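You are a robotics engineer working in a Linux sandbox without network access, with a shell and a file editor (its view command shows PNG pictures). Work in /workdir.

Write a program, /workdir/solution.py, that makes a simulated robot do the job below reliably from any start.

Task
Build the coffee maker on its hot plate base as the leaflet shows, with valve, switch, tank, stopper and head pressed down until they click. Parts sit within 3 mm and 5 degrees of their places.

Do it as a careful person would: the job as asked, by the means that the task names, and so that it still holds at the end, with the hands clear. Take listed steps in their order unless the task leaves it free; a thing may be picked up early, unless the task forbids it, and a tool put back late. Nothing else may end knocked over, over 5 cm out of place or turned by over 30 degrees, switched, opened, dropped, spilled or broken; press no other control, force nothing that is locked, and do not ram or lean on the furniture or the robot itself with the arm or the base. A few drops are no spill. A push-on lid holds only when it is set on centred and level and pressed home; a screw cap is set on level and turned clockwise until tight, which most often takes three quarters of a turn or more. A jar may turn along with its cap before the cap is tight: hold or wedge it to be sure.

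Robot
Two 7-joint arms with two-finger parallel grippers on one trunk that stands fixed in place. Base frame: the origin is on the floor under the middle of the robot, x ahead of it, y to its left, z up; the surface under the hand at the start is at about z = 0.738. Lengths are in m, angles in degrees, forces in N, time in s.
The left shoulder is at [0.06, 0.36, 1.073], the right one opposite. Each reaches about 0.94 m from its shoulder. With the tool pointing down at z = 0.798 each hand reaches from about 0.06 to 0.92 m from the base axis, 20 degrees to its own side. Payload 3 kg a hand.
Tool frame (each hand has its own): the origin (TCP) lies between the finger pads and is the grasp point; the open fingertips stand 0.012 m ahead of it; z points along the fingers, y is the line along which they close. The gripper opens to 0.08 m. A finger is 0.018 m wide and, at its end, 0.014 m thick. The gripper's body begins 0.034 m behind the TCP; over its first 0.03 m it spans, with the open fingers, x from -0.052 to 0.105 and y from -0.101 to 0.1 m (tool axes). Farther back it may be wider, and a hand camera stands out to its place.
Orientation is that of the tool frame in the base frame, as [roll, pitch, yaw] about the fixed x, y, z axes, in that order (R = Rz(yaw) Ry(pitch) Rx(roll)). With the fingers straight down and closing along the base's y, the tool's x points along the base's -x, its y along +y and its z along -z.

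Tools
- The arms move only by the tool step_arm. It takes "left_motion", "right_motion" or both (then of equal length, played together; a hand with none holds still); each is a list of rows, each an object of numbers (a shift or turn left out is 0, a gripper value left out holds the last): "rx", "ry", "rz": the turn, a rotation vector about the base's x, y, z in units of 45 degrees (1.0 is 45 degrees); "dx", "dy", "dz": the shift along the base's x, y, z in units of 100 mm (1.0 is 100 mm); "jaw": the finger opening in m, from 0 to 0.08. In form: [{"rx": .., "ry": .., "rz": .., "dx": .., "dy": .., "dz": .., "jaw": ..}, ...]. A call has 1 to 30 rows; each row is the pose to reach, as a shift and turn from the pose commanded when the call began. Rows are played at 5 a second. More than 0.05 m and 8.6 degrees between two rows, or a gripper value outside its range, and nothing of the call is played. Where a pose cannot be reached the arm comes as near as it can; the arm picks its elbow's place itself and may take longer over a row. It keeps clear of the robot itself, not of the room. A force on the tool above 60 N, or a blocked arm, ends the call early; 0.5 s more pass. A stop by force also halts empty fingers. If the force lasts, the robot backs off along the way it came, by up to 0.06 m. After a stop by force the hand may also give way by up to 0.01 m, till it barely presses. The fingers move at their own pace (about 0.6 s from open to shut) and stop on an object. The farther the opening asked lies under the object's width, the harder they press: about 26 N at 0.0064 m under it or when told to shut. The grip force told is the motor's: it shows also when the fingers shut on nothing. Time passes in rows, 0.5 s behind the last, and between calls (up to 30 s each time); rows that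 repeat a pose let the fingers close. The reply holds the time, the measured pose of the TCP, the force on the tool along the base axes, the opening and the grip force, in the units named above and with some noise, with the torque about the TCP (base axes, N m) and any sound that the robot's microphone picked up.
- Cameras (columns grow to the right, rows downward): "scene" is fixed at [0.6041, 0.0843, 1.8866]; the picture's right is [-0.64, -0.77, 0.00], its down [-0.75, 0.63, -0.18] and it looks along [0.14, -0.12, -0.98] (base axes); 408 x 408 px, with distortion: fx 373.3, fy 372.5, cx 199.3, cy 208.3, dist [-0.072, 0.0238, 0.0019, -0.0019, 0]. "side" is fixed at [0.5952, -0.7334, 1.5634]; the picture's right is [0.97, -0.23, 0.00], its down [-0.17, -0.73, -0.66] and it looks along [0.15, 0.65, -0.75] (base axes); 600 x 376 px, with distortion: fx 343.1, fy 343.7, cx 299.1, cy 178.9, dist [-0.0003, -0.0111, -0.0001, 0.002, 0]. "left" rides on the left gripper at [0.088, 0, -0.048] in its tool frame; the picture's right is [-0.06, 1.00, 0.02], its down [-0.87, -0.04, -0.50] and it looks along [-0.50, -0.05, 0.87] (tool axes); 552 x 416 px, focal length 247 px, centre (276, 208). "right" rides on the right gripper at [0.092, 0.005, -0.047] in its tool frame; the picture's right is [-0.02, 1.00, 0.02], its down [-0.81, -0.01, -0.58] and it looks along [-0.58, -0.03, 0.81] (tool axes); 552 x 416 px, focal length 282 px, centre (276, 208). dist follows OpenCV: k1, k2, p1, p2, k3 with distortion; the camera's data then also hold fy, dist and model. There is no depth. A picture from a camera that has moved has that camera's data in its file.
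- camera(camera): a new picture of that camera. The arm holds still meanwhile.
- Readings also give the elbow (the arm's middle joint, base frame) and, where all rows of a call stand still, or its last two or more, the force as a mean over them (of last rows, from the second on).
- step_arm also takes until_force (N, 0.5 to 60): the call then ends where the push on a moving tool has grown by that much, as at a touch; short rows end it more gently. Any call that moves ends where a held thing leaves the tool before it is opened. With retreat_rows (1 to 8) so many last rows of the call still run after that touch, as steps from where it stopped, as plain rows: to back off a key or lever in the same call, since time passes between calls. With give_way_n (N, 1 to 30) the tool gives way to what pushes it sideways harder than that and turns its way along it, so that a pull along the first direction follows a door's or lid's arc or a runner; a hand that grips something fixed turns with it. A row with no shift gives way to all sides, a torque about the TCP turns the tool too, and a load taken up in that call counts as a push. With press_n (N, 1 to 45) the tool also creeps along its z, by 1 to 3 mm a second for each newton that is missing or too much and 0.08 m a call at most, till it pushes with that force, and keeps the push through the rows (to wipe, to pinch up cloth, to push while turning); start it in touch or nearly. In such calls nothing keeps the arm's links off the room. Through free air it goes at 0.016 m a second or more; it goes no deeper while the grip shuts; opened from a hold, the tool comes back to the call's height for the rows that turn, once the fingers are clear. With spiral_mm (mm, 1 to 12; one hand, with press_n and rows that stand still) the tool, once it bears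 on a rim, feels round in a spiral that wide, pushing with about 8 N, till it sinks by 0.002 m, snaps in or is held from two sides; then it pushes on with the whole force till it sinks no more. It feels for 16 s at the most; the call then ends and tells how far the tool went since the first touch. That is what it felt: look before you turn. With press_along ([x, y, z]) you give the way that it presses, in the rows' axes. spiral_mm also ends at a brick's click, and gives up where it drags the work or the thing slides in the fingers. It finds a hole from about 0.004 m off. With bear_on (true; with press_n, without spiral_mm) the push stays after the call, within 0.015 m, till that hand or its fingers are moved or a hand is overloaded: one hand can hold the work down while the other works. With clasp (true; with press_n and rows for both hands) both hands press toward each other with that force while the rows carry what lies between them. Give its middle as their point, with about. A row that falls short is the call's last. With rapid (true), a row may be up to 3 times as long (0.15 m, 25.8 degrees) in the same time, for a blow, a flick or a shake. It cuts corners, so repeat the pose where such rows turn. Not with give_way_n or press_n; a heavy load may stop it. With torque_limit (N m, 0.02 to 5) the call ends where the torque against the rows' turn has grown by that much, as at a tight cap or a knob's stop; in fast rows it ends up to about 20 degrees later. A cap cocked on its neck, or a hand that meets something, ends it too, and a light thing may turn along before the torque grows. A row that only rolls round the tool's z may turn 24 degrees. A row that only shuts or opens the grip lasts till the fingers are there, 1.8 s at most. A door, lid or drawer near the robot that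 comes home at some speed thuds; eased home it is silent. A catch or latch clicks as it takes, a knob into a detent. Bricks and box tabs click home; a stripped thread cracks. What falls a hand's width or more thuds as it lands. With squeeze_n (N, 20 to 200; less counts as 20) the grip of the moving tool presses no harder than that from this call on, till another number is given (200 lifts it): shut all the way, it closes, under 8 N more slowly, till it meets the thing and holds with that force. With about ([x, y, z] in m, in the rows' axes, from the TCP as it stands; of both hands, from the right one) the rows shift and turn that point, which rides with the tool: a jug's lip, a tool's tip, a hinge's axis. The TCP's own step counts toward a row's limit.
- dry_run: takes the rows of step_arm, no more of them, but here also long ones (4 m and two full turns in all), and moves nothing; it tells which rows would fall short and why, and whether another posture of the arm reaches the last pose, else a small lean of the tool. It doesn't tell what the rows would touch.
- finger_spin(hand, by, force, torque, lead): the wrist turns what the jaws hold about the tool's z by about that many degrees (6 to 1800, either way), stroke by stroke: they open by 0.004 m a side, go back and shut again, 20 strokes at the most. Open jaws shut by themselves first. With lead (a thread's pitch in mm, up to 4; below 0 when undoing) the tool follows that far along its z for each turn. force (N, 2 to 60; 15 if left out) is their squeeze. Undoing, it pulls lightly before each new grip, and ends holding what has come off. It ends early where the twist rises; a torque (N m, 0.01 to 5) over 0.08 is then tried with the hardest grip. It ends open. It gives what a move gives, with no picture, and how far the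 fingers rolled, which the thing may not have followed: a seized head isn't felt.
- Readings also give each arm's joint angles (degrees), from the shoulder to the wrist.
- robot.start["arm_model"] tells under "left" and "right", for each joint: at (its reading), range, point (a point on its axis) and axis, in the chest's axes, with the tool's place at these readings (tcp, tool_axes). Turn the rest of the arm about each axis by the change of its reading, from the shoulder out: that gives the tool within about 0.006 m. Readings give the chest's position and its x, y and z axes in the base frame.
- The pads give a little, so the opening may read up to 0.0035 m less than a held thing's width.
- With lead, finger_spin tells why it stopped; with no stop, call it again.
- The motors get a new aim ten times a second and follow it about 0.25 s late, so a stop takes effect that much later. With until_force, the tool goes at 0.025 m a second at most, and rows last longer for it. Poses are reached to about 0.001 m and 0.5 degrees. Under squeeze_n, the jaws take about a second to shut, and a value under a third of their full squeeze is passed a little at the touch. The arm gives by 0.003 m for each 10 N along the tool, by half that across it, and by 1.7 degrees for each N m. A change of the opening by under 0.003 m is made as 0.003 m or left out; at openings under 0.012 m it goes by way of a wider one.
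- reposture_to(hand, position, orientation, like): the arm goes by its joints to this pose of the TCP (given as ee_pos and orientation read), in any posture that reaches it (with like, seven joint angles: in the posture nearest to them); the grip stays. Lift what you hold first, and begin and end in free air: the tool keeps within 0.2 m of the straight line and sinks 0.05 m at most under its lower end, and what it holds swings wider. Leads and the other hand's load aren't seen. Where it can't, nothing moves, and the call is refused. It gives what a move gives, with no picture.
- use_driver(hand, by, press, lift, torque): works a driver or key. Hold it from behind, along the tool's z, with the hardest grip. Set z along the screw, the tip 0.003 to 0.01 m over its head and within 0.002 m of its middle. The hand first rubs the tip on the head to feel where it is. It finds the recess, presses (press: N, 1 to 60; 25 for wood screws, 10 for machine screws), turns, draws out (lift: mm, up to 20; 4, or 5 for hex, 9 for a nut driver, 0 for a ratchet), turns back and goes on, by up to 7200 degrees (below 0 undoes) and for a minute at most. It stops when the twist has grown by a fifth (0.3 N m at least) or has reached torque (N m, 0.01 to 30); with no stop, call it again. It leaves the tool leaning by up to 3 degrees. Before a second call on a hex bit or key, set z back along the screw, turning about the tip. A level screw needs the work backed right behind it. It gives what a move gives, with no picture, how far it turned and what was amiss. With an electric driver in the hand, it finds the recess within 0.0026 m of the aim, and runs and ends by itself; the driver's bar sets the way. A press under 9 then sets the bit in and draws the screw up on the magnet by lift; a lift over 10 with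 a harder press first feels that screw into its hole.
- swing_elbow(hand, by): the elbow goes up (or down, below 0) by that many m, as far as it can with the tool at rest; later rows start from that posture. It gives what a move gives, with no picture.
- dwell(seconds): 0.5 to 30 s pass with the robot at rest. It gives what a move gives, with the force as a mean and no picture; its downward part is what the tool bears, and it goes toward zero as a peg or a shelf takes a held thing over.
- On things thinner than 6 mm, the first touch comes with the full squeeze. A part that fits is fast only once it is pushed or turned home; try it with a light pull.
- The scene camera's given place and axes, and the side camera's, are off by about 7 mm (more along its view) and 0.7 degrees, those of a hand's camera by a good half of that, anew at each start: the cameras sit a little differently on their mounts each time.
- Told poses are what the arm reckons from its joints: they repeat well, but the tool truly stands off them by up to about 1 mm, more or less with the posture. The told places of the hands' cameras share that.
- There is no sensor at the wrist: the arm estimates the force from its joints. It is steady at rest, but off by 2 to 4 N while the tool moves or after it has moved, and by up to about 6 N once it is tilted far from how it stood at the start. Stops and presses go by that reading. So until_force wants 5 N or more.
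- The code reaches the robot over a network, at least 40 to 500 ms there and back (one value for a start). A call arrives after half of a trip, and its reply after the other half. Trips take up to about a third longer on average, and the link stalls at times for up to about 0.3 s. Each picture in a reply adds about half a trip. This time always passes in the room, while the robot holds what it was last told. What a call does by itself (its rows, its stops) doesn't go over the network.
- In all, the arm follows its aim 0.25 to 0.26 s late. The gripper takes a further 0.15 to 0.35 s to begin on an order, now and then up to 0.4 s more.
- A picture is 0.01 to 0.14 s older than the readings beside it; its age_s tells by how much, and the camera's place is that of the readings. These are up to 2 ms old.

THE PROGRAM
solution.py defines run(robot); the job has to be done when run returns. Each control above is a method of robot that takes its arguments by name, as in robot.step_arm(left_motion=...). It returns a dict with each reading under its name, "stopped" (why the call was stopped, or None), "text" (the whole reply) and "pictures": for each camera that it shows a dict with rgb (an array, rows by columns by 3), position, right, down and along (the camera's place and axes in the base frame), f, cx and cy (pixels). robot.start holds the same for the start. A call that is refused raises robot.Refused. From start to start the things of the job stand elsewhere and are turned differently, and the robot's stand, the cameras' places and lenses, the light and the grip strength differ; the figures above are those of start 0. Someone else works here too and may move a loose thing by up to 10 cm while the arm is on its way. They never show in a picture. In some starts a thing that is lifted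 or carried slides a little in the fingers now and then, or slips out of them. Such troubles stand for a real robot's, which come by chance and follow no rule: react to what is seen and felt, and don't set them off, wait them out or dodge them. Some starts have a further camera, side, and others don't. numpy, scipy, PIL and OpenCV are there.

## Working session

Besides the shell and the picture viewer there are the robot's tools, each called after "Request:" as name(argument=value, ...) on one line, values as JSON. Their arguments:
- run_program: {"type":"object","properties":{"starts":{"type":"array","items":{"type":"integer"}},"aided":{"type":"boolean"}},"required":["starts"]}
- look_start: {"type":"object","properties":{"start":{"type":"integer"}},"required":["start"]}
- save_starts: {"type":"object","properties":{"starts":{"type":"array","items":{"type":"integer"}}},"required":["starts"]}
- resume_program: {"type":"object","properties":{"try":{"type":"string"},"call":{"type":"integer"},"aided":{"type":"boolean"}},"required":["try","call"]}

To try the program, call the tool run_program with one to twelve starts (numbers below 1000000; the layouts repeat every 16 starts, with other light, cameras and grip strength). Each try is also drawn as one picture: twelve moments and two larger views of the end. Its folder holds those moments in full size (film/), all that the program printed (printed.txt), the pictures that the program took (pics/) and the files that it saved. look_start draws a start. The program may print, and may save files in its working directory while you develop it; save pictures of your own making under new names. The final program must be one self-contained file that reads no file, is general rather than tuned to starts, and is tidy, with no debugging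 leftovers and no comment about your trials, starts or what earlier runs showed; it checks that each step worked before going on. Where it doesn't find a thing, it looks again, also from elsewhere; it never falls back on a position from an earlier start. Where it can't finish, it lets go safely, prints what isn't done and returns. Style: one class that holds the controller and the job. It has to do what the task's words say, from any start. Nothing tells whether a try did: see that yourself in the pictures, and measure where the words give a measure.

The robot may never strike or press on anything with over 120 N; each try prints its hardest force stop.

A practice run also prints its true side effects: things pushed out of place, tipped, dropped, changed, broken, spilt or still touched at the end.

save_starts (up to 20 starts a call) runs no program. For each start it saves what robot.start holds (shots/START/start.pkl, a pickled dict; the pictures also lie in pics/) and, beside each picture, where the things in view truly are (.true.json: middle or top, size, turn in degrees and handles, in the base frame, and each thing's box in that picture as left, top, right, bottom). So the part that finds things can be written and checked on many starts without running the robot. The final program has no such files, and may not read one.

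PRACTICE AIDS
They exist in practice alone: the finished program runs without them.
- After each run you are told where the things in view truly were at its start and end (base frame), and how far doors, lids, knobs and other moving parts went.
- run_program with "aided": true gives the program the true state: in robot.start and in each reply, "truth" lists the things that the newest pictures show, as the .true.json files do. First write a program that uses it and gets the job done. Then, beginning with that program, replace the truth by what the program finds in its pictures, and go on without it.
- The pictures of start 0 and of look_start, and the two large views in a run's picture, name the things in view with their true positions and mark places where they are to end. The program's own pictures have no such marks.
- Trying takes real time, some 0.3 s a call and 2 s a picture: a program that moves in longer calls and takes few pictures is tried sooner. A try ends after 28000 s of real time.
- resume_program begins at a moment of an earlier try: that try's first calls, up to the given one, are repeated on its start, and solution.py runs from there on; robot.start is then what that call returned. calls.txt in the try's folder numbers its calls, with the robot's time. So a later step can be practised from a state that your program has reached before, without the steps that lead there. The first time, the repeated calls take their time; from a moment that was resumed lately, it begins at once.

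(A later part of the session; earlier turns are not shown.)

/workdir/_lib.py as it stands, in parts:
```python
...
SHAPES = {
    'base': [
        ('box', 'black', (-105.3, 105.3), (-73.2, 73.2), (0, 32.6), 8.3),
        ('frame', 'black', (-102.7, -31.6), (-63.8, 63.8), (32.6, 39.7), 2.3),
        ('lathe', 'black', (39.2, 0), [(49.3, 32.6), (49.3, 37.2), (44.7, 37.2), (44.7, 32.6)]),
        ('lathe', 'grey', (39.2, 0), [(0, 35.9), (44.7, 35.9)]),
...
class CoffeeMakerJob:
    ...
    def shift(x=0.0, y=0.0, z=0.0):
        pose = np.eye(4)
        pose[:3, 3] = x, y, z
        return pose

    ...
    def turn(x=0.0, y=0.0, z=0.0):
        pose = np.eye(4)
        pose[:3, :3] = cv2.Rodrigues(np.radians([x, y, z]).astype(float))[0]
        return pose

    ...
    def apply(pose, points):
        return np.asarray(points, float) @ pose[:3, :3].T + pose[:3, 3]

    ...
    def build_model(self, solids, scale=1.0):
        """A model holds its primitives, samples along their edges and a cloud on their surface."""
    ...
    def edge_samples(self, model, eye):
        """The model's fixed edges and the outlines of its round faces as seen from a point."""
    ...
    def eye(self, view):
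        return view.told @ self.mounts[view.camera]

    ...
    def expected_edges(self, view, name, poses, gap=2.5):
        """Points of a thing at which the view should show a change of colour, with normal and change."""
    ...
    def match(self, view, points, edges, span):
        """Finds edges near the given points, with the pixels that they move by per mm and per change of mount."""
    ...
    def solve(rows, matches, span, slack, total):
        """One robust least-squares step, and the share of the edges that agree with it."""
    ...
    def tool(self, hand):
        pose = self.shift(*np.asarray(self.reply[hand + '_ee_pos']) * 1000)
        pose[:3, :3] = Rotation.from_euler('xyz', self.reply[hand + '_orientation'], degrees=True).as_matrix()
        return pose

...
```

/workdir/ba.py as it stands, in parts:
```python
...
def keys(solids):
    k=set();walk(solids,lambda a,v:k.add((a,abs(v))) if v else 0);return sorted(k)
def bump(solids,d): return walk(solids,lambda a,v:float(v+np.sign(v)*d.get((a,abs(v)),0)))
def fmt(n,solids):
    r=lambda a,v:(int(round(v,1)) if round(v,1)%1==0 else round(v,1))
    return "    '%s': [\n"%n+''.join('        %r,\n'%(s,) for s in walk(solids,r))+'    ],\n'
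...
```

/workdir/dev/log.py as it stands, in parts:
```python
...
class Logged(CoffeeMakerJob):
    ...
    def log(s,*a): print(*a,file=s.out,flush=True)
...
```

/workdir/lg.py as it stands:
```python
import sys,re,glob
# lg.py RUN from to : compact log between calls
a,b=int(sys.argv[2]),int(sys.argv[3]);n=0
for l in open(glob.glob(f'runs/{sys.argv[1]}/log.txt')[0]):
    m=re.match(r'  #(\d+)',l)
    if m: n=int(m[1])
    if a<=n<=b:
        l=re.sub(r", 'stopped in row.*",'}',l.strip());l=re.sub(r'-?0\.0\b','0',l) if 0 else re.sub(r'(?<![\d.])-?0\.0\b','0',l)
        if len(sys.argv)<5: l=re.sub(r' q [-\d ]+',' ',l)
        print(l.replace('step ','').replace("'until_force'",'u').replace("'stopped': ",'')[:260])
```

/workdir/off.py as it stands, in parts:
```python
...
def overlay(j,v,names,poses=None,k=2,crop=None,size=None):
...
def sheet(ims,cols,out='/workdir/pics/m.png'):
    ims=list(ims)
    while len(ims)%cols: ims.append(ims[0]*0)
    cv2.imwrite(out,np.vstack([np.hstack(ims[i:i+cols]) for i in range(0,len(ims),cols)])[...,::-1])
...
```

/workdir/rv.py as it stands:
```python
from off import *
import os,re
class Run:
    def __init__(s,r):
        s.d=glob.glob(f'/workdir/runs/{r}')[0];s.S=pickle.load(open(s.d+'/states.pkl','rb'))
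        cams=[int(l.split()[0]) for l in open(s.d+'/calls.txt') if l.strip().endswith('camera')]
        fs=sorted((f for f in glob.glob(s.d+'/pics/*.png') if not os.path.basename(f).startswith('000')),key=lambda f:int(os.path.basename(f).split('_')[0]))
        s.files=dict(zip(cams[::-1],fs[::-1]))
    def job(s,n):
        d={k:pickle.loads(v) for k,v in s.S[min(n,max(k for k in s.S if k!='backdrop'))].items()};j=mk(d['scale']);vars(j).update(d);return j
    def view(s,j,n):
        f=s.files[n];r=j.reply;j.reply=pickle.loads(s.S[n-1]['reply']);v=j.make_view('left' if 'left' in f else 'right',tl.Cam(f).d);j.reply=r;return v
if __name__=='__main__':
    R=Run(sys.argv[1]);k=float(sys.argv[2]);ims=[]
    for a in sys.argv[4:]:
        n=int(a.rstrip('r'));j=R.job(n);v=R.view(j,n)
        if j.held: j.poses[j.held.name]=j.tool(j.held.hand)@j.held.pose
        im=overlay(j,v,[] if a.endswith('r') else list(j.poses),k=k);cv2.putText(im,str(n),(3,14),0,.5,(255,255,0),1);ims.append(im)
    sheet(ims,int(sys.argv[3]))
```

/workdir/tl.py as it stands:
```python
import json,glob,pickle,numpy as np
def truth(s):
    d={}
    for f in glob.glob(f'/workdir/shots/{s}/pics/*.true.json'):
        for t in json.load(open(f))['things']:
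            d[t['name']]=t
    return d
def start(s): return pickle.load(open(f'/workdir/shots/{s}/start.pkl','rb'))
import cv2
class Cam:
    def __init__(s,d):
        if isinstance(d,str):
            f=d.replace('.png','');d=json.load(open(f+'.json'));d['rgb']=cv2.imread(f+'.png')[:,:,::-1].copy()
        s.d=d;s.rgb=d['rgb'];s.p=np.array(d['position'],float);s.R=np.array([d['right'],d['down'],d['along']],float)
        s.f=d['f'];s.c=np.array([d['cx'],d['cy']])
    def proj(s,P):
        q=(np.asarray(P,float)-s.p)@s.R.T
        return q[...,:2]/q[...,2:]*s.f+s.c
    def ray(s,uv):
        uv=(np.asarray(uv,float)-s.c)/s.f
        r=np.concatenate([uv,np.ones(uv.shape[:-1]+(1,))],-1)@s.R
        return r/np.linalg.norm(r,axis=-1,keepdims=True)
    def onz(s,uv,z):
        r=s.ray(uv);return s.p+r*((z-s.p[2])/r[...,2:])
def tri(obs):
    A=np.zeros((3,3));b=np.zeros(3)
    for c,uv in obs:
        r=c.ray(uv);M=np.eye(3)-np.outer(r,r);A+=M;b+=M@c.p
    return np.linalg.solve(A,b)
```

View /workdir/pics/m.png

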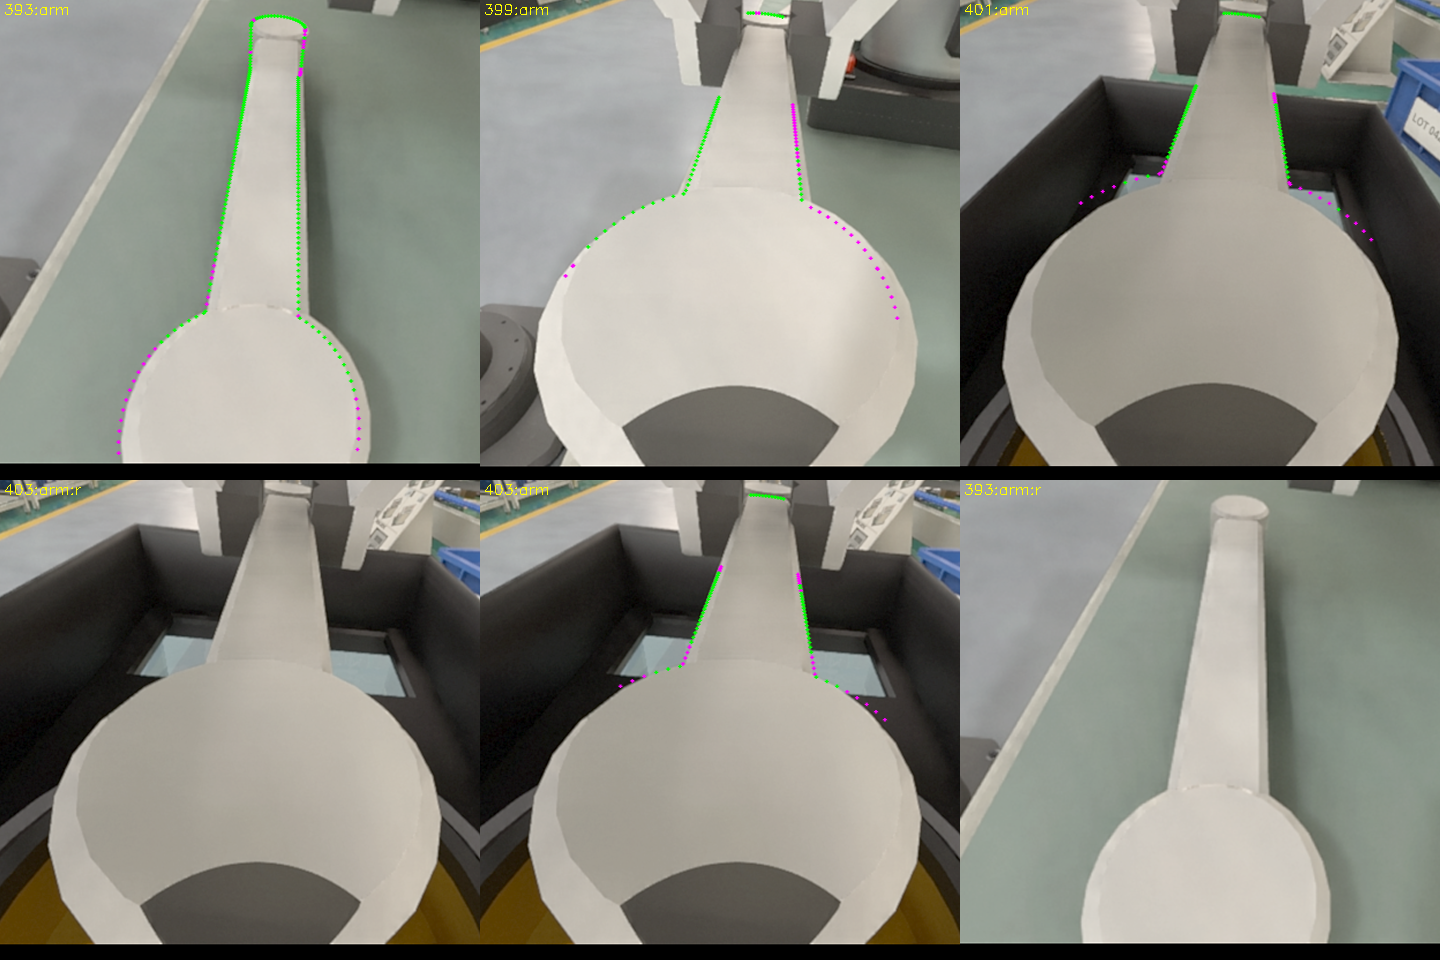

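```bash
cd /workdir && ls *.py dev/ runs | tr '\n' ' '; cat off.py | head -60; cat dev/log.py
```

```text
_lib.py ba.py build.py cal0.py crop.py explib.py ih.py lay.py lg.py mont.py off.py rect.py rep.py rv.py sm.py solution.py st.py t1.py t10.py t11.py t12.py t13.py t2.py t3.py t4.py t5.py t6.py t7.py t8.py t9.py tl.py tplan.py  dev/: log.py x1.py x2.py x3.py x4.py  runs: 002_start10 003_start10 004_start10 006_start10 007_start0 007_start1 007_start11 007_start12 007_start13 007_start2 007_start3 007_start4 007_start5 007_start6 007_start7 007_start8 008_start10 009_start10 010_start10 011_start10 012_start10 013_start10 014_start10 015_start100 015_start101 015_start102 015_start103 016_start102 016_start104 016_start105 016_start106 016_start107 016_start108 016_start109 016_start110 017_start104 018_start101 018_start111 018_start112 018_start113 018_start114 018_start115 import glob,pickle,json,sys,time,numpy as np,cv2
import tl
np.set_printoptions(precision=2,suppress=True,linewidth=170)
SRC=''.join(open(f).read() for f in ['/workdir/src/a_shapes.py','/workdir/src/a2_consts.py']+sorted(glob.glob('/workdir/src/[b-h]_*.py')))
open('/workdir/_lib.py','w').write(SRC)
from _lib import *
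import _lib
LONG=dict(base='hot plate base',tube='riser tube',jug='steel jug',cone='filter cone',mesh='mesh filter',arm='spray arm',cover='top cover',valve='inlet valve',switch='rocker switch',tank='water tank',stopper='jug stopper',head='brew head')
def mk(scale=1.,table=738.):
    j=CoffeeMakerJob.__new__(CoffeeMakerJob);j.mounts={h:np.eye(4) for h in SIDES};j.table=table;j.poses={};j.failed_grips=[];j.backdrop=np.zeros((1,3));j.brackets={};j.held=None;j.shoulders={h:np.array([60,360*s,1073.]) for h,s in SIDES.items()};j.set_scale(scale);return j
def tscale(T):
    r=tl.truth(10);return sum(sum(T[n]['size']) for n in LONG.values())/sum(sum(r[n]['size']) for n in LONG.values())
def tposes(j,T):
    o={}
    for n,l in LONG.items():
        if l not in T: continue
        t=T[l];c=j.models[n].centre
        o[n]=j.shift(*np.array(t['centre'])*1000)@j.turn(z=t['yaw'])@j.shift(-c[0],-c[1],-t['size'][2]*500)
    return o
def overlay(j,v,names,poses=None,k=2,crop=None,size=None):
    poses={**j.poses,**(poses or {})}
    im=((v.rgb/255)**.65*255).astype(np.uint8);o=np.zeros(2)
    if crop:
        px=j.project(v,j.apply(poses[crop],j.models[crop].cloud))[0];px=np.clip(px,0,[551,415])
        c=(px.min(0)+px.max(0))/2;h=np.ptp(px,axis=0).max()/2+12;k=size/2/h;o=c-h
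        im=cv2.warpAffine(im,np.array([[k,0,-o[0]*k],[0,k,-o[1]*k]]),(size,size),flags=cv2.INTER_CUBIC)
    else: im=cv2.warpAffine(im,np.array([[k,0,0],[0,k,0.]]),(int(552*k),int(416*k)),flags=cv2.INTER_CUBIC)
    for n in names:
        e=j.expected_edges(v,n,poses)
        if not len(e.points): continue
        px=j.project(v,e.points)[0];off,d=j.find_edges(v,px,e,2)
        for p,a,b in zip(px,off,d):
            cv2.circle(im,tuple(int(q) for q in (p-o)*k*16),20,(0,255,0) if abs(a)<1.2 and b>.5 else (255,0,255),-1,cv2.LINE_AA,4)
    return im[::-1,::-1].copy()
def sheet(ims,cols,out='/workdir/pics/m.png'):
    ims=list(ims)
    while len(ims)%cols: ims.append(ims[0]*0)
    cv2.imwrite(out,np.vstack([np.hstack(ims[i:i+cols]) for i in range(0,len(ims),cols)])[...,::-1])
def oldview(j,st,h,d):
    j.reply=st;rel=np.linalg.inv(j.make_view(h,st['pictures'][h]).told)@j.tool(h)
    v=j.make_view(h,d);v.tool=v.told@rel;v.hands=[('finger',v.tool@j.turn(z=a)@j.shift(y=40)) for a in(0,180)];return v
def fileviews(j,files,s):
    st=tl.start(s);return [oldview(j,st,'left' if 'left' in f else 'right',tl.Cam(f).d) for f in files]
def surveyviews(j,s):
    st,o=pickle.load(open(f'/workdir/runs/007_start{s}/survey.pkl','rb'))
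    return [oldview(j,st,h,r['pictures'][h]) for h,r in o if h!='scene']
import pickle,time,traceback
np.set_printoptions(precision=2,suppress=True,linewidth=200)
LONG=dict(base='hot plate base',tube='riser tube',jug='steel jug',cone='filter cone',mesh='mesh filter',arm='spray arm',cover='top cover',valve='inlet valve',switch='rocker switch',tank='water tank',stopper='jug stopper',head='brew head')
def f1(v): return '['+' '.join('%.1f'%a for a in np.ravel(v))+']'
class Logged(CoffeeMakerJob):
    def __init__(s,robot):
        s.n=0;s.out=open('log.txt','w');s.full=open('texts.txt','w');s.truth={t['name']:t for t in robot.start.get('truth',[])};s.t0=time.process_time();s.states={}
        robot.start.setdefault('arm_model',{h:{'point':[[.06,.36*g,0]]} for h,g in SIDES.items()})
        super().__init__(robot);s.resumed='RESUME' in globals()
        if s.resumed:
            import base64,zlib
            s.n=RESUME[0];vars(s).update({k:pickle.loads(v) for k,v in pickle.loads(zlib.decompress(base64.b64decode(RESUME[1]))).items()});s.set_scale(s.scale)
    def log(s,*a): print(*a,file=s.out,flush=True)
    def six(s,p): return f1(np.r_[p[:3,3],s.rotation(p)])
    def call(s,control,**a):
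        s.states[s.n]={k:pickle.dumps(v) for k,v in vars(s).items() if k in('poses','mounts','scale','table','built','held','brackets','aims','lost','room','clicked')}
        s.states[s.n]['reply']=pickle.dumps({k:v for k,v in s.reply.items() if k!='pictures'})
        s.states['backdrop']=s.backdrop
        r=super().call(control,**a);s.n+=1
        print(s.n,control,r['text'],file=s.full,flush=True)
        for t in r.get('truth',[]): s.truth[t['name']]=t
        h=a.get('hand') or ('left' if 'left_motion' in a else 'right')
        extra={k:v for k,v in r.items() if not k.startswith(('left','right','chest')) and k not in('text','time','pictures','truth') and v}
        if 'stopped' in extra: extra['stopped']=extra['stopped'].split('): ',1)[-1].replace('the force on the tool changed by as much as was asked','TOUCH').split('; the commanded')[0]
        if control=='camera': s.log('  #%d cam'%s.n,a['camera'],extra or '')
        elif control=='dry_run': s.log('  #%d dry'%s.n,extra)
        else:
            rows=a.get(h+'_motion',[{}])
            s.log('  #%d'%s.n,control[:4],h[0],len(rows),f1([rows[-1].get(k,0)*100 for k in('dx','dy','dz')]),{k:v for k,v in a.items() if 'motion' not in k and control=='step_arm'} or '','->',f1(s.tool(h)[:3,3]),'F',f1(s.force(h)),'w%.1f'%s.width(h),'g%.0f'%r[h+'_finger_force'],'q',*[int(q) for q in r[h+'_joint angles'][2:]],extra or '')
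        return r
    def dump(s): pickle.dump(s.states,open('states.pkl','wb'))
    def true_pose(s,n):
        t=s.truth[LONG[n]];c=s.models[n].centre
        return s.shift(*np.array(t['centre'])*1000)@s.turn(z=t['yaw'])@s.shift(*-c)
```

```bash
cd /workdir && for r in runs/01[5-8]*; do echo -n "$(basename $r) "; grep -A40 -m1 'pick arm' $r/log.txt | grep -E 'pick arm|check_grip arm|over' | sed -e 's/check_grip arm//' | awk 'NR==1||NR==3||/over/' | tr '\n' ' ' | tr -s ' ' | cut -c1-220; echo; done
```

```text
015_start100 > 436 pick arm right 17 [-30.4 0.0 15.7 0.0 30.0 0.0] 0.89 50 [-0.9 -0.1 1.1 -0.2 0.7 0.0] over [-0.1 0.4 13.7 0.1 0.1 0.2] true [-0.3 1.2 13.0 0.0 0.0] over [-0.0 0.3 2.3 0.1 0.1 0.1] true [-0.2 0.2 2.0 0.0 0.0] 

015_start101 
015_start102 
015_start103 > 341 pick arm left 5 [-31.4 0.0 12.8 0.0 0.0 0.0] 0.91 24 [-0.9 -0.2 0.3 0.4 -1.6 -1.0] over [0.5 0.4 15.0 -0.0 -0.1 0.0] true [2.3 0.4 14.8 1.0 0.0] 

016_start102 > 302 pick arm right 6 [-31.6 0.0 13.5 7.9 -0.0 179.8] 1.00 186 [0.6 -0.1 0.8 -0.1 -0.5 -0.1] over [-0.0 -0.0 12.8 -0.0 -0.1 -0.1] true [-0.6 -1.3 13.3 0.0 -1.0] over [0.2 0.2 0.1 -0.0 -0.1 -0.1] true [-0.6 -1.3 1.3 0.0 

016_start104 > 312 pick arm left 4 [-32.3 0.0 13.6 0.0 5.0 0.0] 0.84 72 [-1.9 -0.0 -2.6 -0.4 4.2 0.5] over [1.1 0.2 12.9 0.1 0.2 0.4] true [1.6 0.2 13.8 1.0 -1.0] over [0.2 -0.2 1.0 0.2 0.0 -0.1] true [0.6 0.2 1.8 1.0 -1.0] 

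016_start105 > 326 pick arm left 5 [-31.0 0.0 12.8 0.0 0.0 0.0] 0.83 62 [-0.2 0.3 0.0 0.1 -0.4 0.4] over [-0.9 -0.3 13.4 0.0 0.1 -0.5] true [-1.2 0.2 12.8 0.0 -1.0] over [0.4 0.2 0.7 0.0 0.1 -0.0] true [0.0 0.9 -0.2 0.0 0.0] 

016_start106 > 350 pick arm right 6 [-31.9 0.0 13.5 7.9 -0.0 179.8] 1.00 189 [0.4 -0.3 0.4 0.0 -0.6 -0.4] over [-0.3 0.2 13.7 0.1 -0.0 0.0] true [-1.5 -0.8 14.4 0.0 -1.0] over [0.0 0.2 0.9 0.2 -0.0 0.0] true [-1.5 -0.8 1.4 0.0 -1.0] 

016_start107 > 344 pick arm right 54 [8.2 0.0 15.2 0.0 20.0 0.0] to [650.0 -230.0 741.6 0.0 0.0 -84.4] 0.91 193 [-0.2 0.1 2.9 0.1 2.3 -0.4] over [272.3 -61.7 -192.4 0.2 0.3 -0.0] true [272.5 -63.6 -194.8 2.0 0.0] 

016_start108 > 321 pick arm left 5 [-32.7 0.0 13.6 0.0 -5.0 0.0] 1.00 23 [-2.1 -0.0 0.3 0.1 1.6 -0.2] over [-0.7 -0.3 13.3 0.1 -0.0 -0.0] true [-0.6 0.4 12.5 2.0 0.0] over [-0.0 0.0 1.4 0.1 -0.4 -0.1] true [-0.6 0.4 0.5 1.0 0.0] 

016_start109 > 298 pick arm left 4 [-31.2 0.0 12.8 0.0 0.0 0.0] 0.97 69 [-0.3 -0.2 1.5 -0.5 -1.2 0.3] over [-0.1 0.1 13.1 0.2 -0.0 0.2] true [2.0 -0.1 13.7 2.0 0.0] 

016_start110 > 311 pick arm right 3 [-32.3 0.0 13.6 7.9 -0.0 179.8] to [650.0 -80.0 732.3 0.0 0.0 -74.2] 1.00 144 [0.3 -0.2 0.6 -0.0 -0.6 -0.4] over [260.3 -79.0 -191.2 -0.1 -0.2 -0.1] true [261.0 -74.1 -192.1 1.0 1.0] 

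017_start104 
018_start101 > 350 pick arm left 4 [-32.1 0.0 13.5 0.0 5.0 0.0] 0.80 45 [-0.3 -0.5 0.9 0.2 2.5 0.2] over [1.5 0.4 13.8 0.2 0.1 -0.2] true [1.4 0.5 16.3 2.0 0.0] 

018_start111 > 307 pick arm right 6 [-30.9 0.0 12.8 0.0 0.0 180.0] 0.91 149 [0.3 -0.1 -0.5 -0.0 0.7 -0.5] over [-0.0 -0.4 13.5 -0.0 0.4 0.6] true [-0.6 -0.5 12.3 1.0 0.0] over [-0.1 -0.2 0.7 -0.0 0.4 0.1] true [-0.6 -0.5 0.3 1.0 -1.0

018_start112 > 329 pick arm right 6 [-30.7 0.0 14.7 23.5 -0.0 178.5] 0.91 147 [0.2 -0.0 -0.2 -0.1 0.2 -0.3] over [-0.3 0.4 13.5 -0.0 -0.3 -0.3] true [-0.3 0.4 13.6 0.0 0.0] over [-0.2 0.4 0.1 0.1 0.0 0.1] true [-0.3 0.4 -0.4 0.0 0.0]

018_start113 > 387 pick arm left 4 [-31.3 0.0 14.7 0.0 15.0 0.0] 0.97 34 [1.1 0.0 -1.1 -0.2 1.2 0.1] over [0.4 -0.1 13.4 0.0 0.0 -0.2] true [0.8 -0.2 13.8 0.0 -1.0] over [0.0 -0.0 0.7 0.1 0.0 -0.3] true [-0.1 0.2 0.8 0.0 -1.0] 

018_start114 
018_start115 > 389 pick arm right 7 [-30.8 0.0 14.7 23.5 -0.0 178.5] 0.90 86 [2.7 -0.0 0.9 -0.1 2.9 -0.4] over [-1.0 0.5 12.8 -0.0 -0.0 0.7] true [-4.1 0.8 12.4 3.0 1.0] 
```

```bash
cd /workdir && cat tl.py | head -30; python3 - <<'E'
import tl,glob,os
for s in sorted(int(os.path.basename(d)) for d in glob.glob('shots/*')):
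    T=tl.truth(s);t=T.get('spray arm')
    if t: print(s,t['tilt'],t['size'],t['foot_top_z'],T['hot plate base']['foot_top_z'][0],T['hot plate base']['size'][0])
print(t)
E
cat ba.py | head -50; python3 lg.py 018_start115 600 625 | cut -c1-170
```

```text
import json,glob,pickle,numpy as np
def truth(s):
    d={}
    for f in glob.glob(f'/workdir/shots/{s}/pics/*.true.json'):
        for t in json.load(open(f))['things']:
            d[t['name']]=t
    return d
def start(s): return pickle.load(open(f'/workdir/shots/{s}/start.pkl','rb'))
import cv2
class Cam:
    def __init__(s,d):
        if isinstance(d,str):
            f=d.replace('.png','');d=json.load(open(f+'.json'));d['rgb']=cv2.imread(f+'.png')[:,:,::-1].copy()
        s.d=d;s.rgb=d['rgb'];s.p=np.array(d['position'],float);s.R=np.array([d['right'],d['down'],d['along']],float)
        s.f=d['f'];s.c=np.array([d['cx'],d['cy']])
    def proj(s,P):
        q=(np.asarray(P,float)-s.p)@s.R.T
        return q[...,:2]/q[...,2:]*s.f+s.c
    def ray(s,uv):
        uv=(np.asarray(uv,float)-s.c)/s.f
        r=np.concatenate([uv,np.ones(uv.shape[:-1]+(1,))],-1)@s.R
        return r/np.linalg.norm(r,axis=-1,keepdims=True)
    def onz(s,uv,z):
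        r=s.ray(uv);return s.p+r*((z-s.p[2])/r[...,2:])
def tri(obs):
    A=np.zeros((3,3));b=np.zeros(3)
    for c,uv in obs:
        r=c.ray(uv);M=np.eye(3)-np.outer(r,r);A+=M;b+=M@c.p
    return np.linalg.solve(A,b)
0 0 [0.124, 0.026, 0.015] [0.738, 0.753] 0.738 0.203
1 0 [0.127, 0.027, 0.015] [0.74, 0.755] 0.74 0.207
2 0 [0.123, 0.026, 0.014] [0.733, 0.748] 0.733 0.201
3 0 [0.124, 0.026, 0.015] [0.738, 0.752] 0.738 0.203
4 0 [0.123, 0.026, 0.014] [0.749, 0.763] 0.749 0.201
5 0 [0.13, 0.027, 0.015] [0.733, 0.749] 0.733 0.212
6 0 [0.128, 0.027, 0.015] [0.738, 0.753] 0.739 0.209
7 0 [0.127, 0.027, 0.015] [0.733, 0.748] 0.733 0.207
8 0 [0.13, 0.028, 0.015] [0.744, 0.759] 0.744 0.213
9 0 [0.125, 0.027, 0.015] [0.736, 0.751] 0.736 0.205
10 0 [0.129, 0.027, 0.015] [0.735, 0.75] 0.735 0.211
11 0 [0.131, 0.028, 0.015] [0.742, 0.757] 0.742 0.215
12 0 [0.132, 0.028, 0.015] [0.732, 0.747] 0.732 0.216
13 0 [0.126, 0.027, 0.015] [0.736, 0.751] 0.736 0.206
14 0 [0.13, 0.028, 0.015] [0.732, 0.748] 0.732 0.213
15 0 [0.125, 0.026, 0.015] [0.74, 0.755] 0.74 0.204
16 0 [0.124, 0.026, 0.015] [0.738, 0.753] 0.738 0.203
17 0 [0.127, 0.027, 0.015] [0.74, 0.755] 0.74 0.207
18 0 [0.123, 0.026, 0.014] [0.733, 0.748] 0.733 0.201
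26 0 [0.129, 0.027, 0.015] [0.735, 0.75] 0.735 0.211
32 0 [0.124, 0.026, 0.015] [0.738, 0.753] 0.738 0.203
33 0 [0.127, 0.027, 0.015] [0.74, 0.755] 0.74 0.207
{'name': 'spray arm', 'centre': [0.624, -0.059, 0.748], 'size': [0.127, 0.027, 0.015], 'yaw': -78.0, 'tilt': 0, 'foot_top_z': [0.74, 0.755], 'box': [24, 196, 98, 217]}
from off import *
import copy,scipy.sparse as sp
def walk(solids,f):
    out=[]
    for kind,col,*z in solids:
        if kind=='lathe': out.append((kind,col,(f('x',z[0][0]),f('y',z[0][1])),[(f('r',a),f('z',b)) for a,b in z[1]]))
        else: out.append((kind,col,*[tuple(f(ax,v) for v in q) for ax,q in zip('xyz',z)],*[f('w',w) for w in z[3:]]))
    return out
def keys(solids):
    k=set();walk(solids,lambda a,v:k.add((a,abs(v))) if v else 0);return sorted(k)
def bump(solids,d): return walk(solids,lambda a,v:float(v+np.sign(v)*d.get((a,abs(v)),0)))
def fmt(n,solids):
    r=lambda a,v:(int(round(v,1)) if round(v,1)%1==0 else round(v,1))
    return "    '%s': [\n"%n+''.join('        %r,\n'%(s,) for s in walk(solids,r))+'    ],\n'
if __name__=='__main__':
  S0=copy.deepcopy(SHAPES);names=list(LONG)+['valve stand','tube stand']
  K={n:keys(S0[n]) for n in names};D={n:dict.fromkeys(K[n],0.) for n in names}
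  data=[]
  for s in [10,0,1,2,3,4,5,6,7,8,11,12,13]:
    T=tl.truth(s);tab=np.mean([(T[l]['centre'][2]-T[l]['size'][2]/2)*1000 for n,l in LONG.items() if n not in('valve','tube')])
    j=mk(tscale(T),tab);j.poses=tposes(j,T)
    for n in LONG: j.poses[n][2,3]=tab+2.8*(n in('valve','tube'))
    for n in('valve','tube'): j.poses[n+' stand']=j.poses[n]@j.shift(z=-2.8)
    j.true={n:p.copy() for n,p in j.poses.items()}
    if s==10:
        fs=[f for f in sorted(glob.glob('runs/00[34]*/pics/*left.png')+glob.glob('runs/00[34]*/pics/*right.png')) if (('003_s' in f and int(f.split('/')[-1][:3])>=27) or ('004_s' in f and int(f.split('/')[-1][:3])<=74))]
        V=fileviews(j,fs,10)
    else: V=surveyviews(j,s)
    j.bias=np.zeros(2);data.append((s,j,V))
  for it,span in enumerate([10,6,4,3,2,2,1.5,1.5]):
    idx={}
    def I(*k): return idx.setdefault(k,len(idx))
    NP=2000;H=np.zeros((NP,NP));g=np.zeros(NP);sc={n:[] for n in names}
    def prior(i,val,sig): H[i,i]+=sig**-2;g[i]-=val/sig**2
    j=data[0][1]
    PM={n:[j.build_model(bump(S0[n],{**D[n],k:D[n][k]+1e-5})) for k in K[n]]+[j.build_model(SHAPES[n])] for n in names} if it>=2 else {}
    for s,j,V in data:
        j.set_scale(j.scale)
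        for v in V:
            eye=j.eye(v);hi=list(SIDES).index(v.camera)
            for n in names:
                e=j.expected_edges(v,n,j.poses)
                if len(e.points)<5: continue
                off,w=j.find_edges(v,j.project(v,e.points)[0],e,span);pol=j.unit(e.change)[:,0];off=off-pol*j.bias[hi]
                sc[n]+=list(w*(abs(off)<.6))
                w=w/(1+(off/span*2)**2)**2*(1.5 if s==10 else 1)
                l=j.apply(np.linalg.inv(eye),e.points);pull=np.c_[e.normals,-(e.normals*l[:,:2]).sum(1)/l[:,2]]*v.f/l[:,2:];wd=pull@eye[:3,:3].T
                P=j.poses[n];cr=np.radians(np.cross(e.points-P[:3,3],wd))
                cols=[wd[:,:2],cr,-pull,-np.radians(np.cross(l,pull)),pol[:,None]];ii=[I(s,n,a) for a in range(5)]+[I(s,v.camera,a) for a in range(7)]
                if PM:
#600 r 11 [0 0 -14.0] {u: 6} -> [700.8 -26.3 962.7] F [-1.0 1.1 3.3] w12.1 g65 {'TOUCH'}
down [-1.3 1.6 8.0 0.1 0.2 0.7] true [-4.3 1.8 8.4 3.0 1.0]
#601 r 3 [0 0 9.0]  -> [700.8 -26.2 971.0] F [-1.2 1.8 0.8] w12.1 g65 
> 601 TROUBLE arm it does not go over the tube
#602 r 7 [0 0 40.0]  -> [701.1 -26.5 1010.9] F [-1.9 1.2 1.4] w12.1 g65 
#603 r 27 [-141.7 -235.9 -207.8]  -> [559.5 -262.5 803.4] F [-1.8 2.6 1.2] w12.1 g65 
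#604 cam right
check_grip arm 0.96 84 [0 0.1 0 0 0.1 0.1]
check_grip arm 0.97 84 [0.2 0 -0.1 0 0.1 0.1]
#605 r 6 [0 0 -30.0]  -> [559.5 -262.5 773.0] F [-0.8 1.4 1.4] w12.1 g65 
#606 r 7 [0 0 -15.8] {u: 8} -> [559.1 -262.8 757.4] F [-2.5 3.0 1.1] w12.1 g65 
#607 r 3 [0.1 0.3 -2.0] {u: 8} -> [559.8 -261.9 756.2] F [-2.4 2.5 0.2] w12.1 g66 
#608 r 3 [-0.4 -0.4 -2.9] {u: 8} -> [559.6 -262.7 754.7] F [-2.2 2.8 4.5] w12.1 g65 
#609 r 3 [0 0 2.7]  -> [558.8 -263.0 755.7] F [-2.1 2.0 0.9] w12.1 g65 
#610 r 3 [0 0 0]  -> [558.8 -263.0 755.7] F [-2.2 1.9 -0.2] w22.1 g0 
#611 r 8 [0 0 50.0]  -> [558.7 -262.4 805.0] F [-2.3 1.4 -0.2] w22.1 g0 
> 611 pick arm right 7 [-30.8 0 14.7 23.5 0 178.5]
#612 r 3 [0.6 -3.4 6.4]  -> [559.7 -266.5 811.9] F [-1.8 2.8 -0.5] w22.1 g0 
#613 cam right
sight_part arm 0.60 230 [-1.6 -0.8 0 0 0 -0.5]
sight_part arm 0.59 229 [-0.9 -0.8 0 0 0 -0.5]
#614 r 6 [-0.4 0.9 -32.0]  -> [559.3 -265.5 779.7] F [-1.4 2.0 0.9] w22.1 g0 
#615 cam right
sight_part arm 0.94 231 [-2.6 -1.2 0 0 0 -0.4]
sight_part arm 0.57 461 [-0.8 -0.2 0 0 0 0.1]
#616 r 3 [-0.1 0.9 -4.0]  -> [559.0 -264.4 775.8] F [-0.6 1.2 0.4] w22.1 g0 
#617 r 8 [0 0 -21.5] {u: 8} -> [559.2 -264.3 753.9] F [-2.4 1.6 0.1] w22.1 g0 
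#618 r 3 [-0.2 0.1 -1.8] {u: 8} -> [559.5 -263.9 752.6] F [-1.4 3.2 0.2] w22.1 g0 
#619 r 3 [0 0 0]  -> [559.5 -264.0 752.6] F [-1.3 3.0 0.1] w12.1 g65 
#620 r 8 [0 0 60.0]  -> [558.7 -264.3 812.3] F [-2.3 2.3 -0.3] w12.1 g65 
#621 cam right
check_grip arm 0.66 102 [0 0.1 0 0 -0.3 0.1]
check_grip arm 0.90 89 [1.2 0 1.1 -0.1 2.6 -0.3]
#622 r 24 [140.1 235.8 181.4]  -> [699.0 -28.0 994.0] F [-1.1 1.7 1.3] w12.1 g65 
#623 cam right
check_grip arm 0.92 86 [0 0 0 0 0 0]
check_grip arm 0.92 87 [0.3 0 -0.1 0 0.1 0]
sight_machine base 0.93 391 [-0.4 0 0 0 0 -0.5]
sight_tube tube 0.00 0 [0 0 0 0 0 0]
sight_machine head 0.96 335 [0 0.1 0 0 0 0.1]
#624 r 6 [0.4 0.4 -18.0] {u: 8} -> [699.1 -28.0 976.4] F [-2.3 1.7 0.8] w12.1 g65 
#625 cam right
check_grip arm 0.91 88 [0 0 0 0 0 0]
check_grip arm 0.93 87 [0.5 0 -0.2 0 0.1 0]
sight_machine base 0.85 471 [-0.1 -0.1 0 0 0 0.4]
sight_tube tube 0.00 0 [0 0 0 0 0 0]
sight_machine head 0.86 368 [0 0 0 0 0 0]
```

```bash
cd /workdir && sed -n 50,80p ba.py; cat > ba2.py <<'E'
# close-range dims fit for one part from pick / in-hand / review views of runs 016,018
from rv import *
from ba import bump,keys,fmt
import copy
name=sys.argv[1]
if os.path.exists(f'/tmp/shape_{name}.py'): SHAPES[name]=eval(open(f'/tmp/shape_{name}.py').read())
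S0=copy.deepcopy(SHAPES[name]);K=keys(S0);D=dict.fromkeys(K,0.)
groups=[]
for d in sorted(glob.glob('runs/01[689]*')+glob.glob('runs/02*')):
    L=open(d+'/log.txt').read().split('\n')
    at=[i for i,l in enumerate(L) if f'pick {name} ' in l]
    if not at: continue
    R=Run(os.path.basename(d));n0=int(L[at[0]].split()[1]);cams=sorted(c for c in R.files if c>n0)[:3]
    if len(cams)<3: continue
    j=R.job(cams[1]);jh=R.job(cams[2]-1)
    if not jh.held or jh.held.name!=name or name not in j.poses: continue
    G=[(j,R.view(j,c),'table') for c in cams[:2]]
    if np.abs(R.job(34).poses.get(name,np.eye(4))-j.poses[name]).max()<3:
        js=R.job(33);G+=[(js,R.view(js,c),'far') for c in sorted(R.files)[:12]]
    G.append((jh,R.view(jh,cams[2]),'hand'))
    groups.append(Record(d=d[5:],G=G,table=j.poses[name].copy(),hand=G[-1][1].tool@jh.held.pose,t=np.zeros(4),h=np.zeros(6),z=np.zeros(len(G))))
FIX=eval(os.environ.get('FIX','[]'))
for it,span in enumerate([10,8,6,4,3,3,2,2,2]):
    idx={}
    def I(*k): return idx.setdefault(k,len(idx))
    NP=1200;H=np.zeros((NP,NP));g=np.zeros(NP);sc={'table':[],'far':[],'hand':[]}
    def prior(i,val,sig): H[i,i]+=sig**-2;g[i]-=val/sig**2
    for q in groups:
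        j=q.G[0][0];PM=[j.build_model(bump(S0,{**D,k:D[k]+1e-5}),j.scale) for k in K];M=j.build_model(bump(S0,D),j.scale)
        for vi,(j,v,kind) in enumerate(q.G):
            j.models[name]=M
            P=q.hand@j.shift(q.t[0],0,q.t[2])@j.shift(*q.h[:3])@j.turn(*q.h[3:]) if kind=='hand' else q.table@j.shift(*q.t[:3])@j.turn(z=q.t[3])@j.shift(z=q.z[vi])
            e=j.expected_edges(v,name,{**j.poses,name:P})
            if len(e.points)<5: continue
            m=j.match(v,e.points,e,span);sc[kind]+=list(m.distinct*(abs(m.offset)<m.blur))
            w=m.weight/(1+(m.offset/np.maximum(span/2,m.blur))**2)**2*10
            Pi=np.linalg.inv(P);lp=j.apply(Pi,e.points);pl=m.pull@P[:3,:3];cr=np.radians(np.cross(lp,pl));eye=j.apply(Pi,j.eye(v)[:3,3])
            s0=j.edge_samples(M,eye);cols=[]
            for pm in PM:
                s1=j.edge_samples(pm,eye);cols.append(((s1-s0)[e.ids,:3]*pl).sum(1)[:,None]/1e-5 if len(s1)==len(s0) else 0*pl[:,:1])
            ii=[I('d',k) for k in K]
            if kind=='hand': cols+=[pl[:,[0,2]],pl,cr];ii+=[I(q.d,'t',0),I(q.d,'t',2)]+[I(q.d,'h',a) for a in range(6)]
            else: cols+=[pl,cr[:,2:],pl[:,2:]];ii+=[I(q.d,'t',a) for a in range(4)]+[I(q.d,'z',vi)]
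            A=np.hstack(cols);H[np.ix_(ii,ii)]+=A.T*w@A;g[ii]+=A.T*w@m.offset
        for a,s in enumerate((3,3,.4,2)): prior(I(q.d,'t',a),q.t[a],s)
        for a,s in enumerate((.15,.2,.2,.2,.4,.2)): prior(I(q.d,'h',a),q.h[a],s)
        for vi in range(len(q.G)): prior(I(q.d,'z',vi),q.z[vi],.15 if vi<2 else .5)
    for k in K: prior(I('d',k),D[k],.001 if k in FIX else 1)
    n=len(idx);x=np.linalg.solve(H[:n,:n],g[:n]);C=np.linalg.inv(H[:n,:n])
    for k,i in idx.items():
        if k[0]=='d': D[k[1]]+=x[i]
        else: getattr(next(q for q in groups if q.d==k[0]),k[1])[k[2]]+=x[i]
    print(it,{k:round(np.mean(v),2) for k,v in sc.items()})
print({k:(round(D[k],2),round(C[I('d',k),I('d',k)]**.5,2)) for k in K})
for q in groups: print(q.d,q.t,q.h)
print(fmt(name,bump(S0,D)))
ims=[]
for q in groups[-8:]:
    j,v,_=q.G[-1];j.models[name]=j.build_model(bump(S0,D),j.scale)
    ims.append(overlay(j,v,[name],{name:q.hand@j.shift(q.t[0],0,q.t[2])@j.shift(*q.h[:3])@j.turn(*q.h[3:])},crop=name,size=380))
sheet(ims,4)
E
cat > /tmp/shape_arm.py <<'E'
[('box', 'white', (-52, 45), (-6.5, 6.5), (5.5, 12.6)),
('box', 'white', (-52, 45), (-5.5, 5.5), (4.5, 13.7)),
('lathe', 'white', (-56, 0), [(0, 0), (8.4, 0), (8.4, 13.4), (7.3,14.9), (0, 14.9)]),
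('lathe', 'white', (51, 0), [(0, 0), (13.6, 0), (13.6, 12.9), (11.6, 14.8), (0, 14.8)])]
E
export OMP_NUM_THREADS=1; FIX="[('x',56),('x',52),('x',45)]" python3 ba2.py arm 2>&1 | sed 's/np.float64//g'
```

```text
                if PM:
                    el=(eye[:3,3]-P[:3,3])@P[:3,:3]/j.scale;S=j.edge_samples(PM[n][-1],el);own=j.edge_samples(j.models[n],el*j.scale)[e.ids]
                    from scipy.spatial import cKDTree
                    W=np.r_[1,1,1,3,3,3,100];own[:,:3]/=j.scale;ids=cKDTree(S*W).query(own*W)[1]
                    for k,m in zip(K[n],PM[n]):
                        S1=j.edge_samples(m,el)
                        if len(S1)==len(S): cols.append((((S1[ids,:3]-S[ids,:3])*1e5*j.scale@P[:3,:3].T)*wd).sum(1)[:,None]);ii.append(I(n,k))
                A=np.hstack(cols);H[np.ix_(ii,ii)]+=(A.T*w)@A;g[ii]+=(A.T*w)@off
        for n in names:
            for a in range(2): prior(I(s,n,a),(j.poses[n]-j.true[n])[a,3],.3);prior(I(s,n,2+a),0,1 if n=='tube' else .001)
            prior(I(s,n,4),0,2)
        for h in SIDES:
            for a in range(7): prior(I(s,h,a),0,4 if a<6 or it>2 else .001)
    for n in PM:
        for k in K[n]: prior(I(n,k),D[n][k],.5)
    N=len(idx);x=np.linalg.solve(H[:N,:N],g[:N])
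    for s,j,V in data:
        for n in names:
            d=[x[I(s,n,a)] for a in range(5)];p=j.poses[n][:3,3].copy();j.poses[n]=j.shift(*p+[d[0],d[1],0])@j.turn(*d[2:])@j.shift(*-p)@j.poses[n]
        for hi,h in enumerate(SIDES):
            d=[x[I(s,h,a)] for a in range(7)];j.mounts[h]=j.mounts[h]@j.shift(*d[:3])@j.turn(*d[3:6]);j.bias[hi]+=d[6]
    for n in PM:
        for k in K[n]: D[n][k]+=x[I(n,k)]
    for z in(32.7,33.1): D['base']['z',z]=max(D['base']['z',z],D['base']['z',32.6]+32.65-z)
    D['tank']['z',2.2]=D['tank']['z',2.4];D['tank']['y',60.7]=D['tank']['y',60.4]
    for n in PM: SHAPES[n]=bump(S0[n],D[n])
    print(it,{n:round(float(np.mean(v)),2) for n,v in sc.items()},flush=True)
  for s,j,V in data: print(s,j.bias,[np.r_[m[:3,3],j.rotation(m)] for m in j.mounts.values()],round(j.tilt(j.poses['tube']),2))
  for n in names: print(n,[(k[0],k[1],round(float(k[1]+d),1)) for k,d in D[n].items() if abs(d)>.15])
  pickle.dump(({n:SHAPES[n] for n in names},{s:(j.scale,j.table,j.mounts,j.poses) for s,j,V in data}),open('ba.pkl','wb'))
0 {'table': (0.5), 'far': (0.46), 'hand': (0.48)}
1 {'table': (0.69), 'far': (0.63), 'hand': (0.65)}
2 {'table': (0.68), 'far': (0.59), 'hand': (0.73)}
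3 {'table': (0.74), 'far': (0.73), 'hand': (0.76)}
4 {'table': (0.4), 'far': (0.33), 'hand': (0.34)}
5 {'table': (0.73), 'far': (0.55), 'hand': (0.64)}
6 {'table': (0.78), 'far': (0.74), 'hand': (0.68)}
7 {'table': (0.77), 'far': (0.79), 'hand': (0.75)}
8 {'table': (0.74), 'far': (0.62), 'hand': (0.73)}
{('r', 7.3): ((0.97), (0.03)), ('r', 8.4): ((-0.21), (0.02)), ('r', 11.6): ((-0.07), (0.22)), ('r', 13.6): ((-0.82), (0.02)), ('x', 45): ((-0.0), (0.0)), ('x', 51): ((-0.05), (0.05)), ('x', 52): ((0.0), (0.0)), ('x', 56): ((0.0), (0.0)), ('y', 5.5): ((1.36), (0.02)), ('y', 6.5): ((0.01), (0.02)), ('z', 4.5): ((6.49), (0.27)), ('z', 5.5): ((2.4), (0.15)), ('z', 12.6): ((-0.56), (0.1)), ('z', 12.9): ((0.06), (0.09)), ('z', 13.4): ((0.25), (0.12)), ('z', 13.7): ((-2.48), (0.28)), ('z', 14.8): ((-0.68), (0.19)), ('z', 14.9): ((-1.4), (0.1))}
016_start102 [-1.09 -0.    0.66 -0.04] [ 0.07 -0.07  0.16  0.03  0.03 -0.06]
016_start104 [0.44 0.47 0.97 0.07] [-0.19 -0.54 -0.26  0.11 -0.93  0.33]
016_start105 [ 0.34 -0.11  0.47 -0.1 ] [-0.17 -0.18 -0.15  0.03 -0.94 -0.  ]
016_start106 [-0.28 -0.38  0.51  0.06] [ 0.21 -0.2   0.15  0.05 -0.04 -0.13]
016_start107 [ 0.29 -0.64  0.42  0.26] [-0.16 -0.23  0.11  0.03  0.13  0.09]
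016_start108 [ 0.07  0.    0.52 -0.14] [-0.07 -0.08 -0.05 -0.01 -0.22  0.08]
016_start109 [ 0.53  0.36  0.6  -0.1 ] [-0.16  0.04 -0.09 -0.1  -0.99  0.47]
016_start110 [-0.69 -0.74  0.66 -0.1 ] [ 0.04 -0.19  0.33  0.01 -0.2  -0.26]
018_start101 [ 0.02  0.34  0.49 -0.07] [-0.02 -0.37 -0.08  0.03 -0.33  0.33]
018_start111 [-0.69  0.45  0.57  0.19] [-0.02  0.29  0.33 -0.06 -0.06  0.2 ]
018_start112 [-0.23 -0.04  0.69  0.2 ] [ 0.14  0.26  0.29 -0.03 -0.02  0.15]
018_start113 [ 0.49 -0.02  0.56 -0.08] [-0.27 -0.13 -0.18  0.03 -0.8   0.13]
018_start115 [-0.27  0.61  1.39  0.13] [-0.    0.34  0.78 -0.06  1.12  0.14]
    'arm': [
        ('box', 'white', (-52, 45), (-6.5, 6.5), (7.9, 12)),
        ('box', 'white', (-52, 45), (-6.9, 6.9), (11, 11.2)),
        ('lathe', 'white', (-56, 0), [(0, 0), (8.2, 0), (8.2, 13.7), (8.3, 13.5), (0, 13.5)]),
        ('lathe', 'white', (50.9, 0), [(0, 0), (12.8, 0), (12.8, 13), (11.5, 14.1), (0, 14.1)]),
    ],
```

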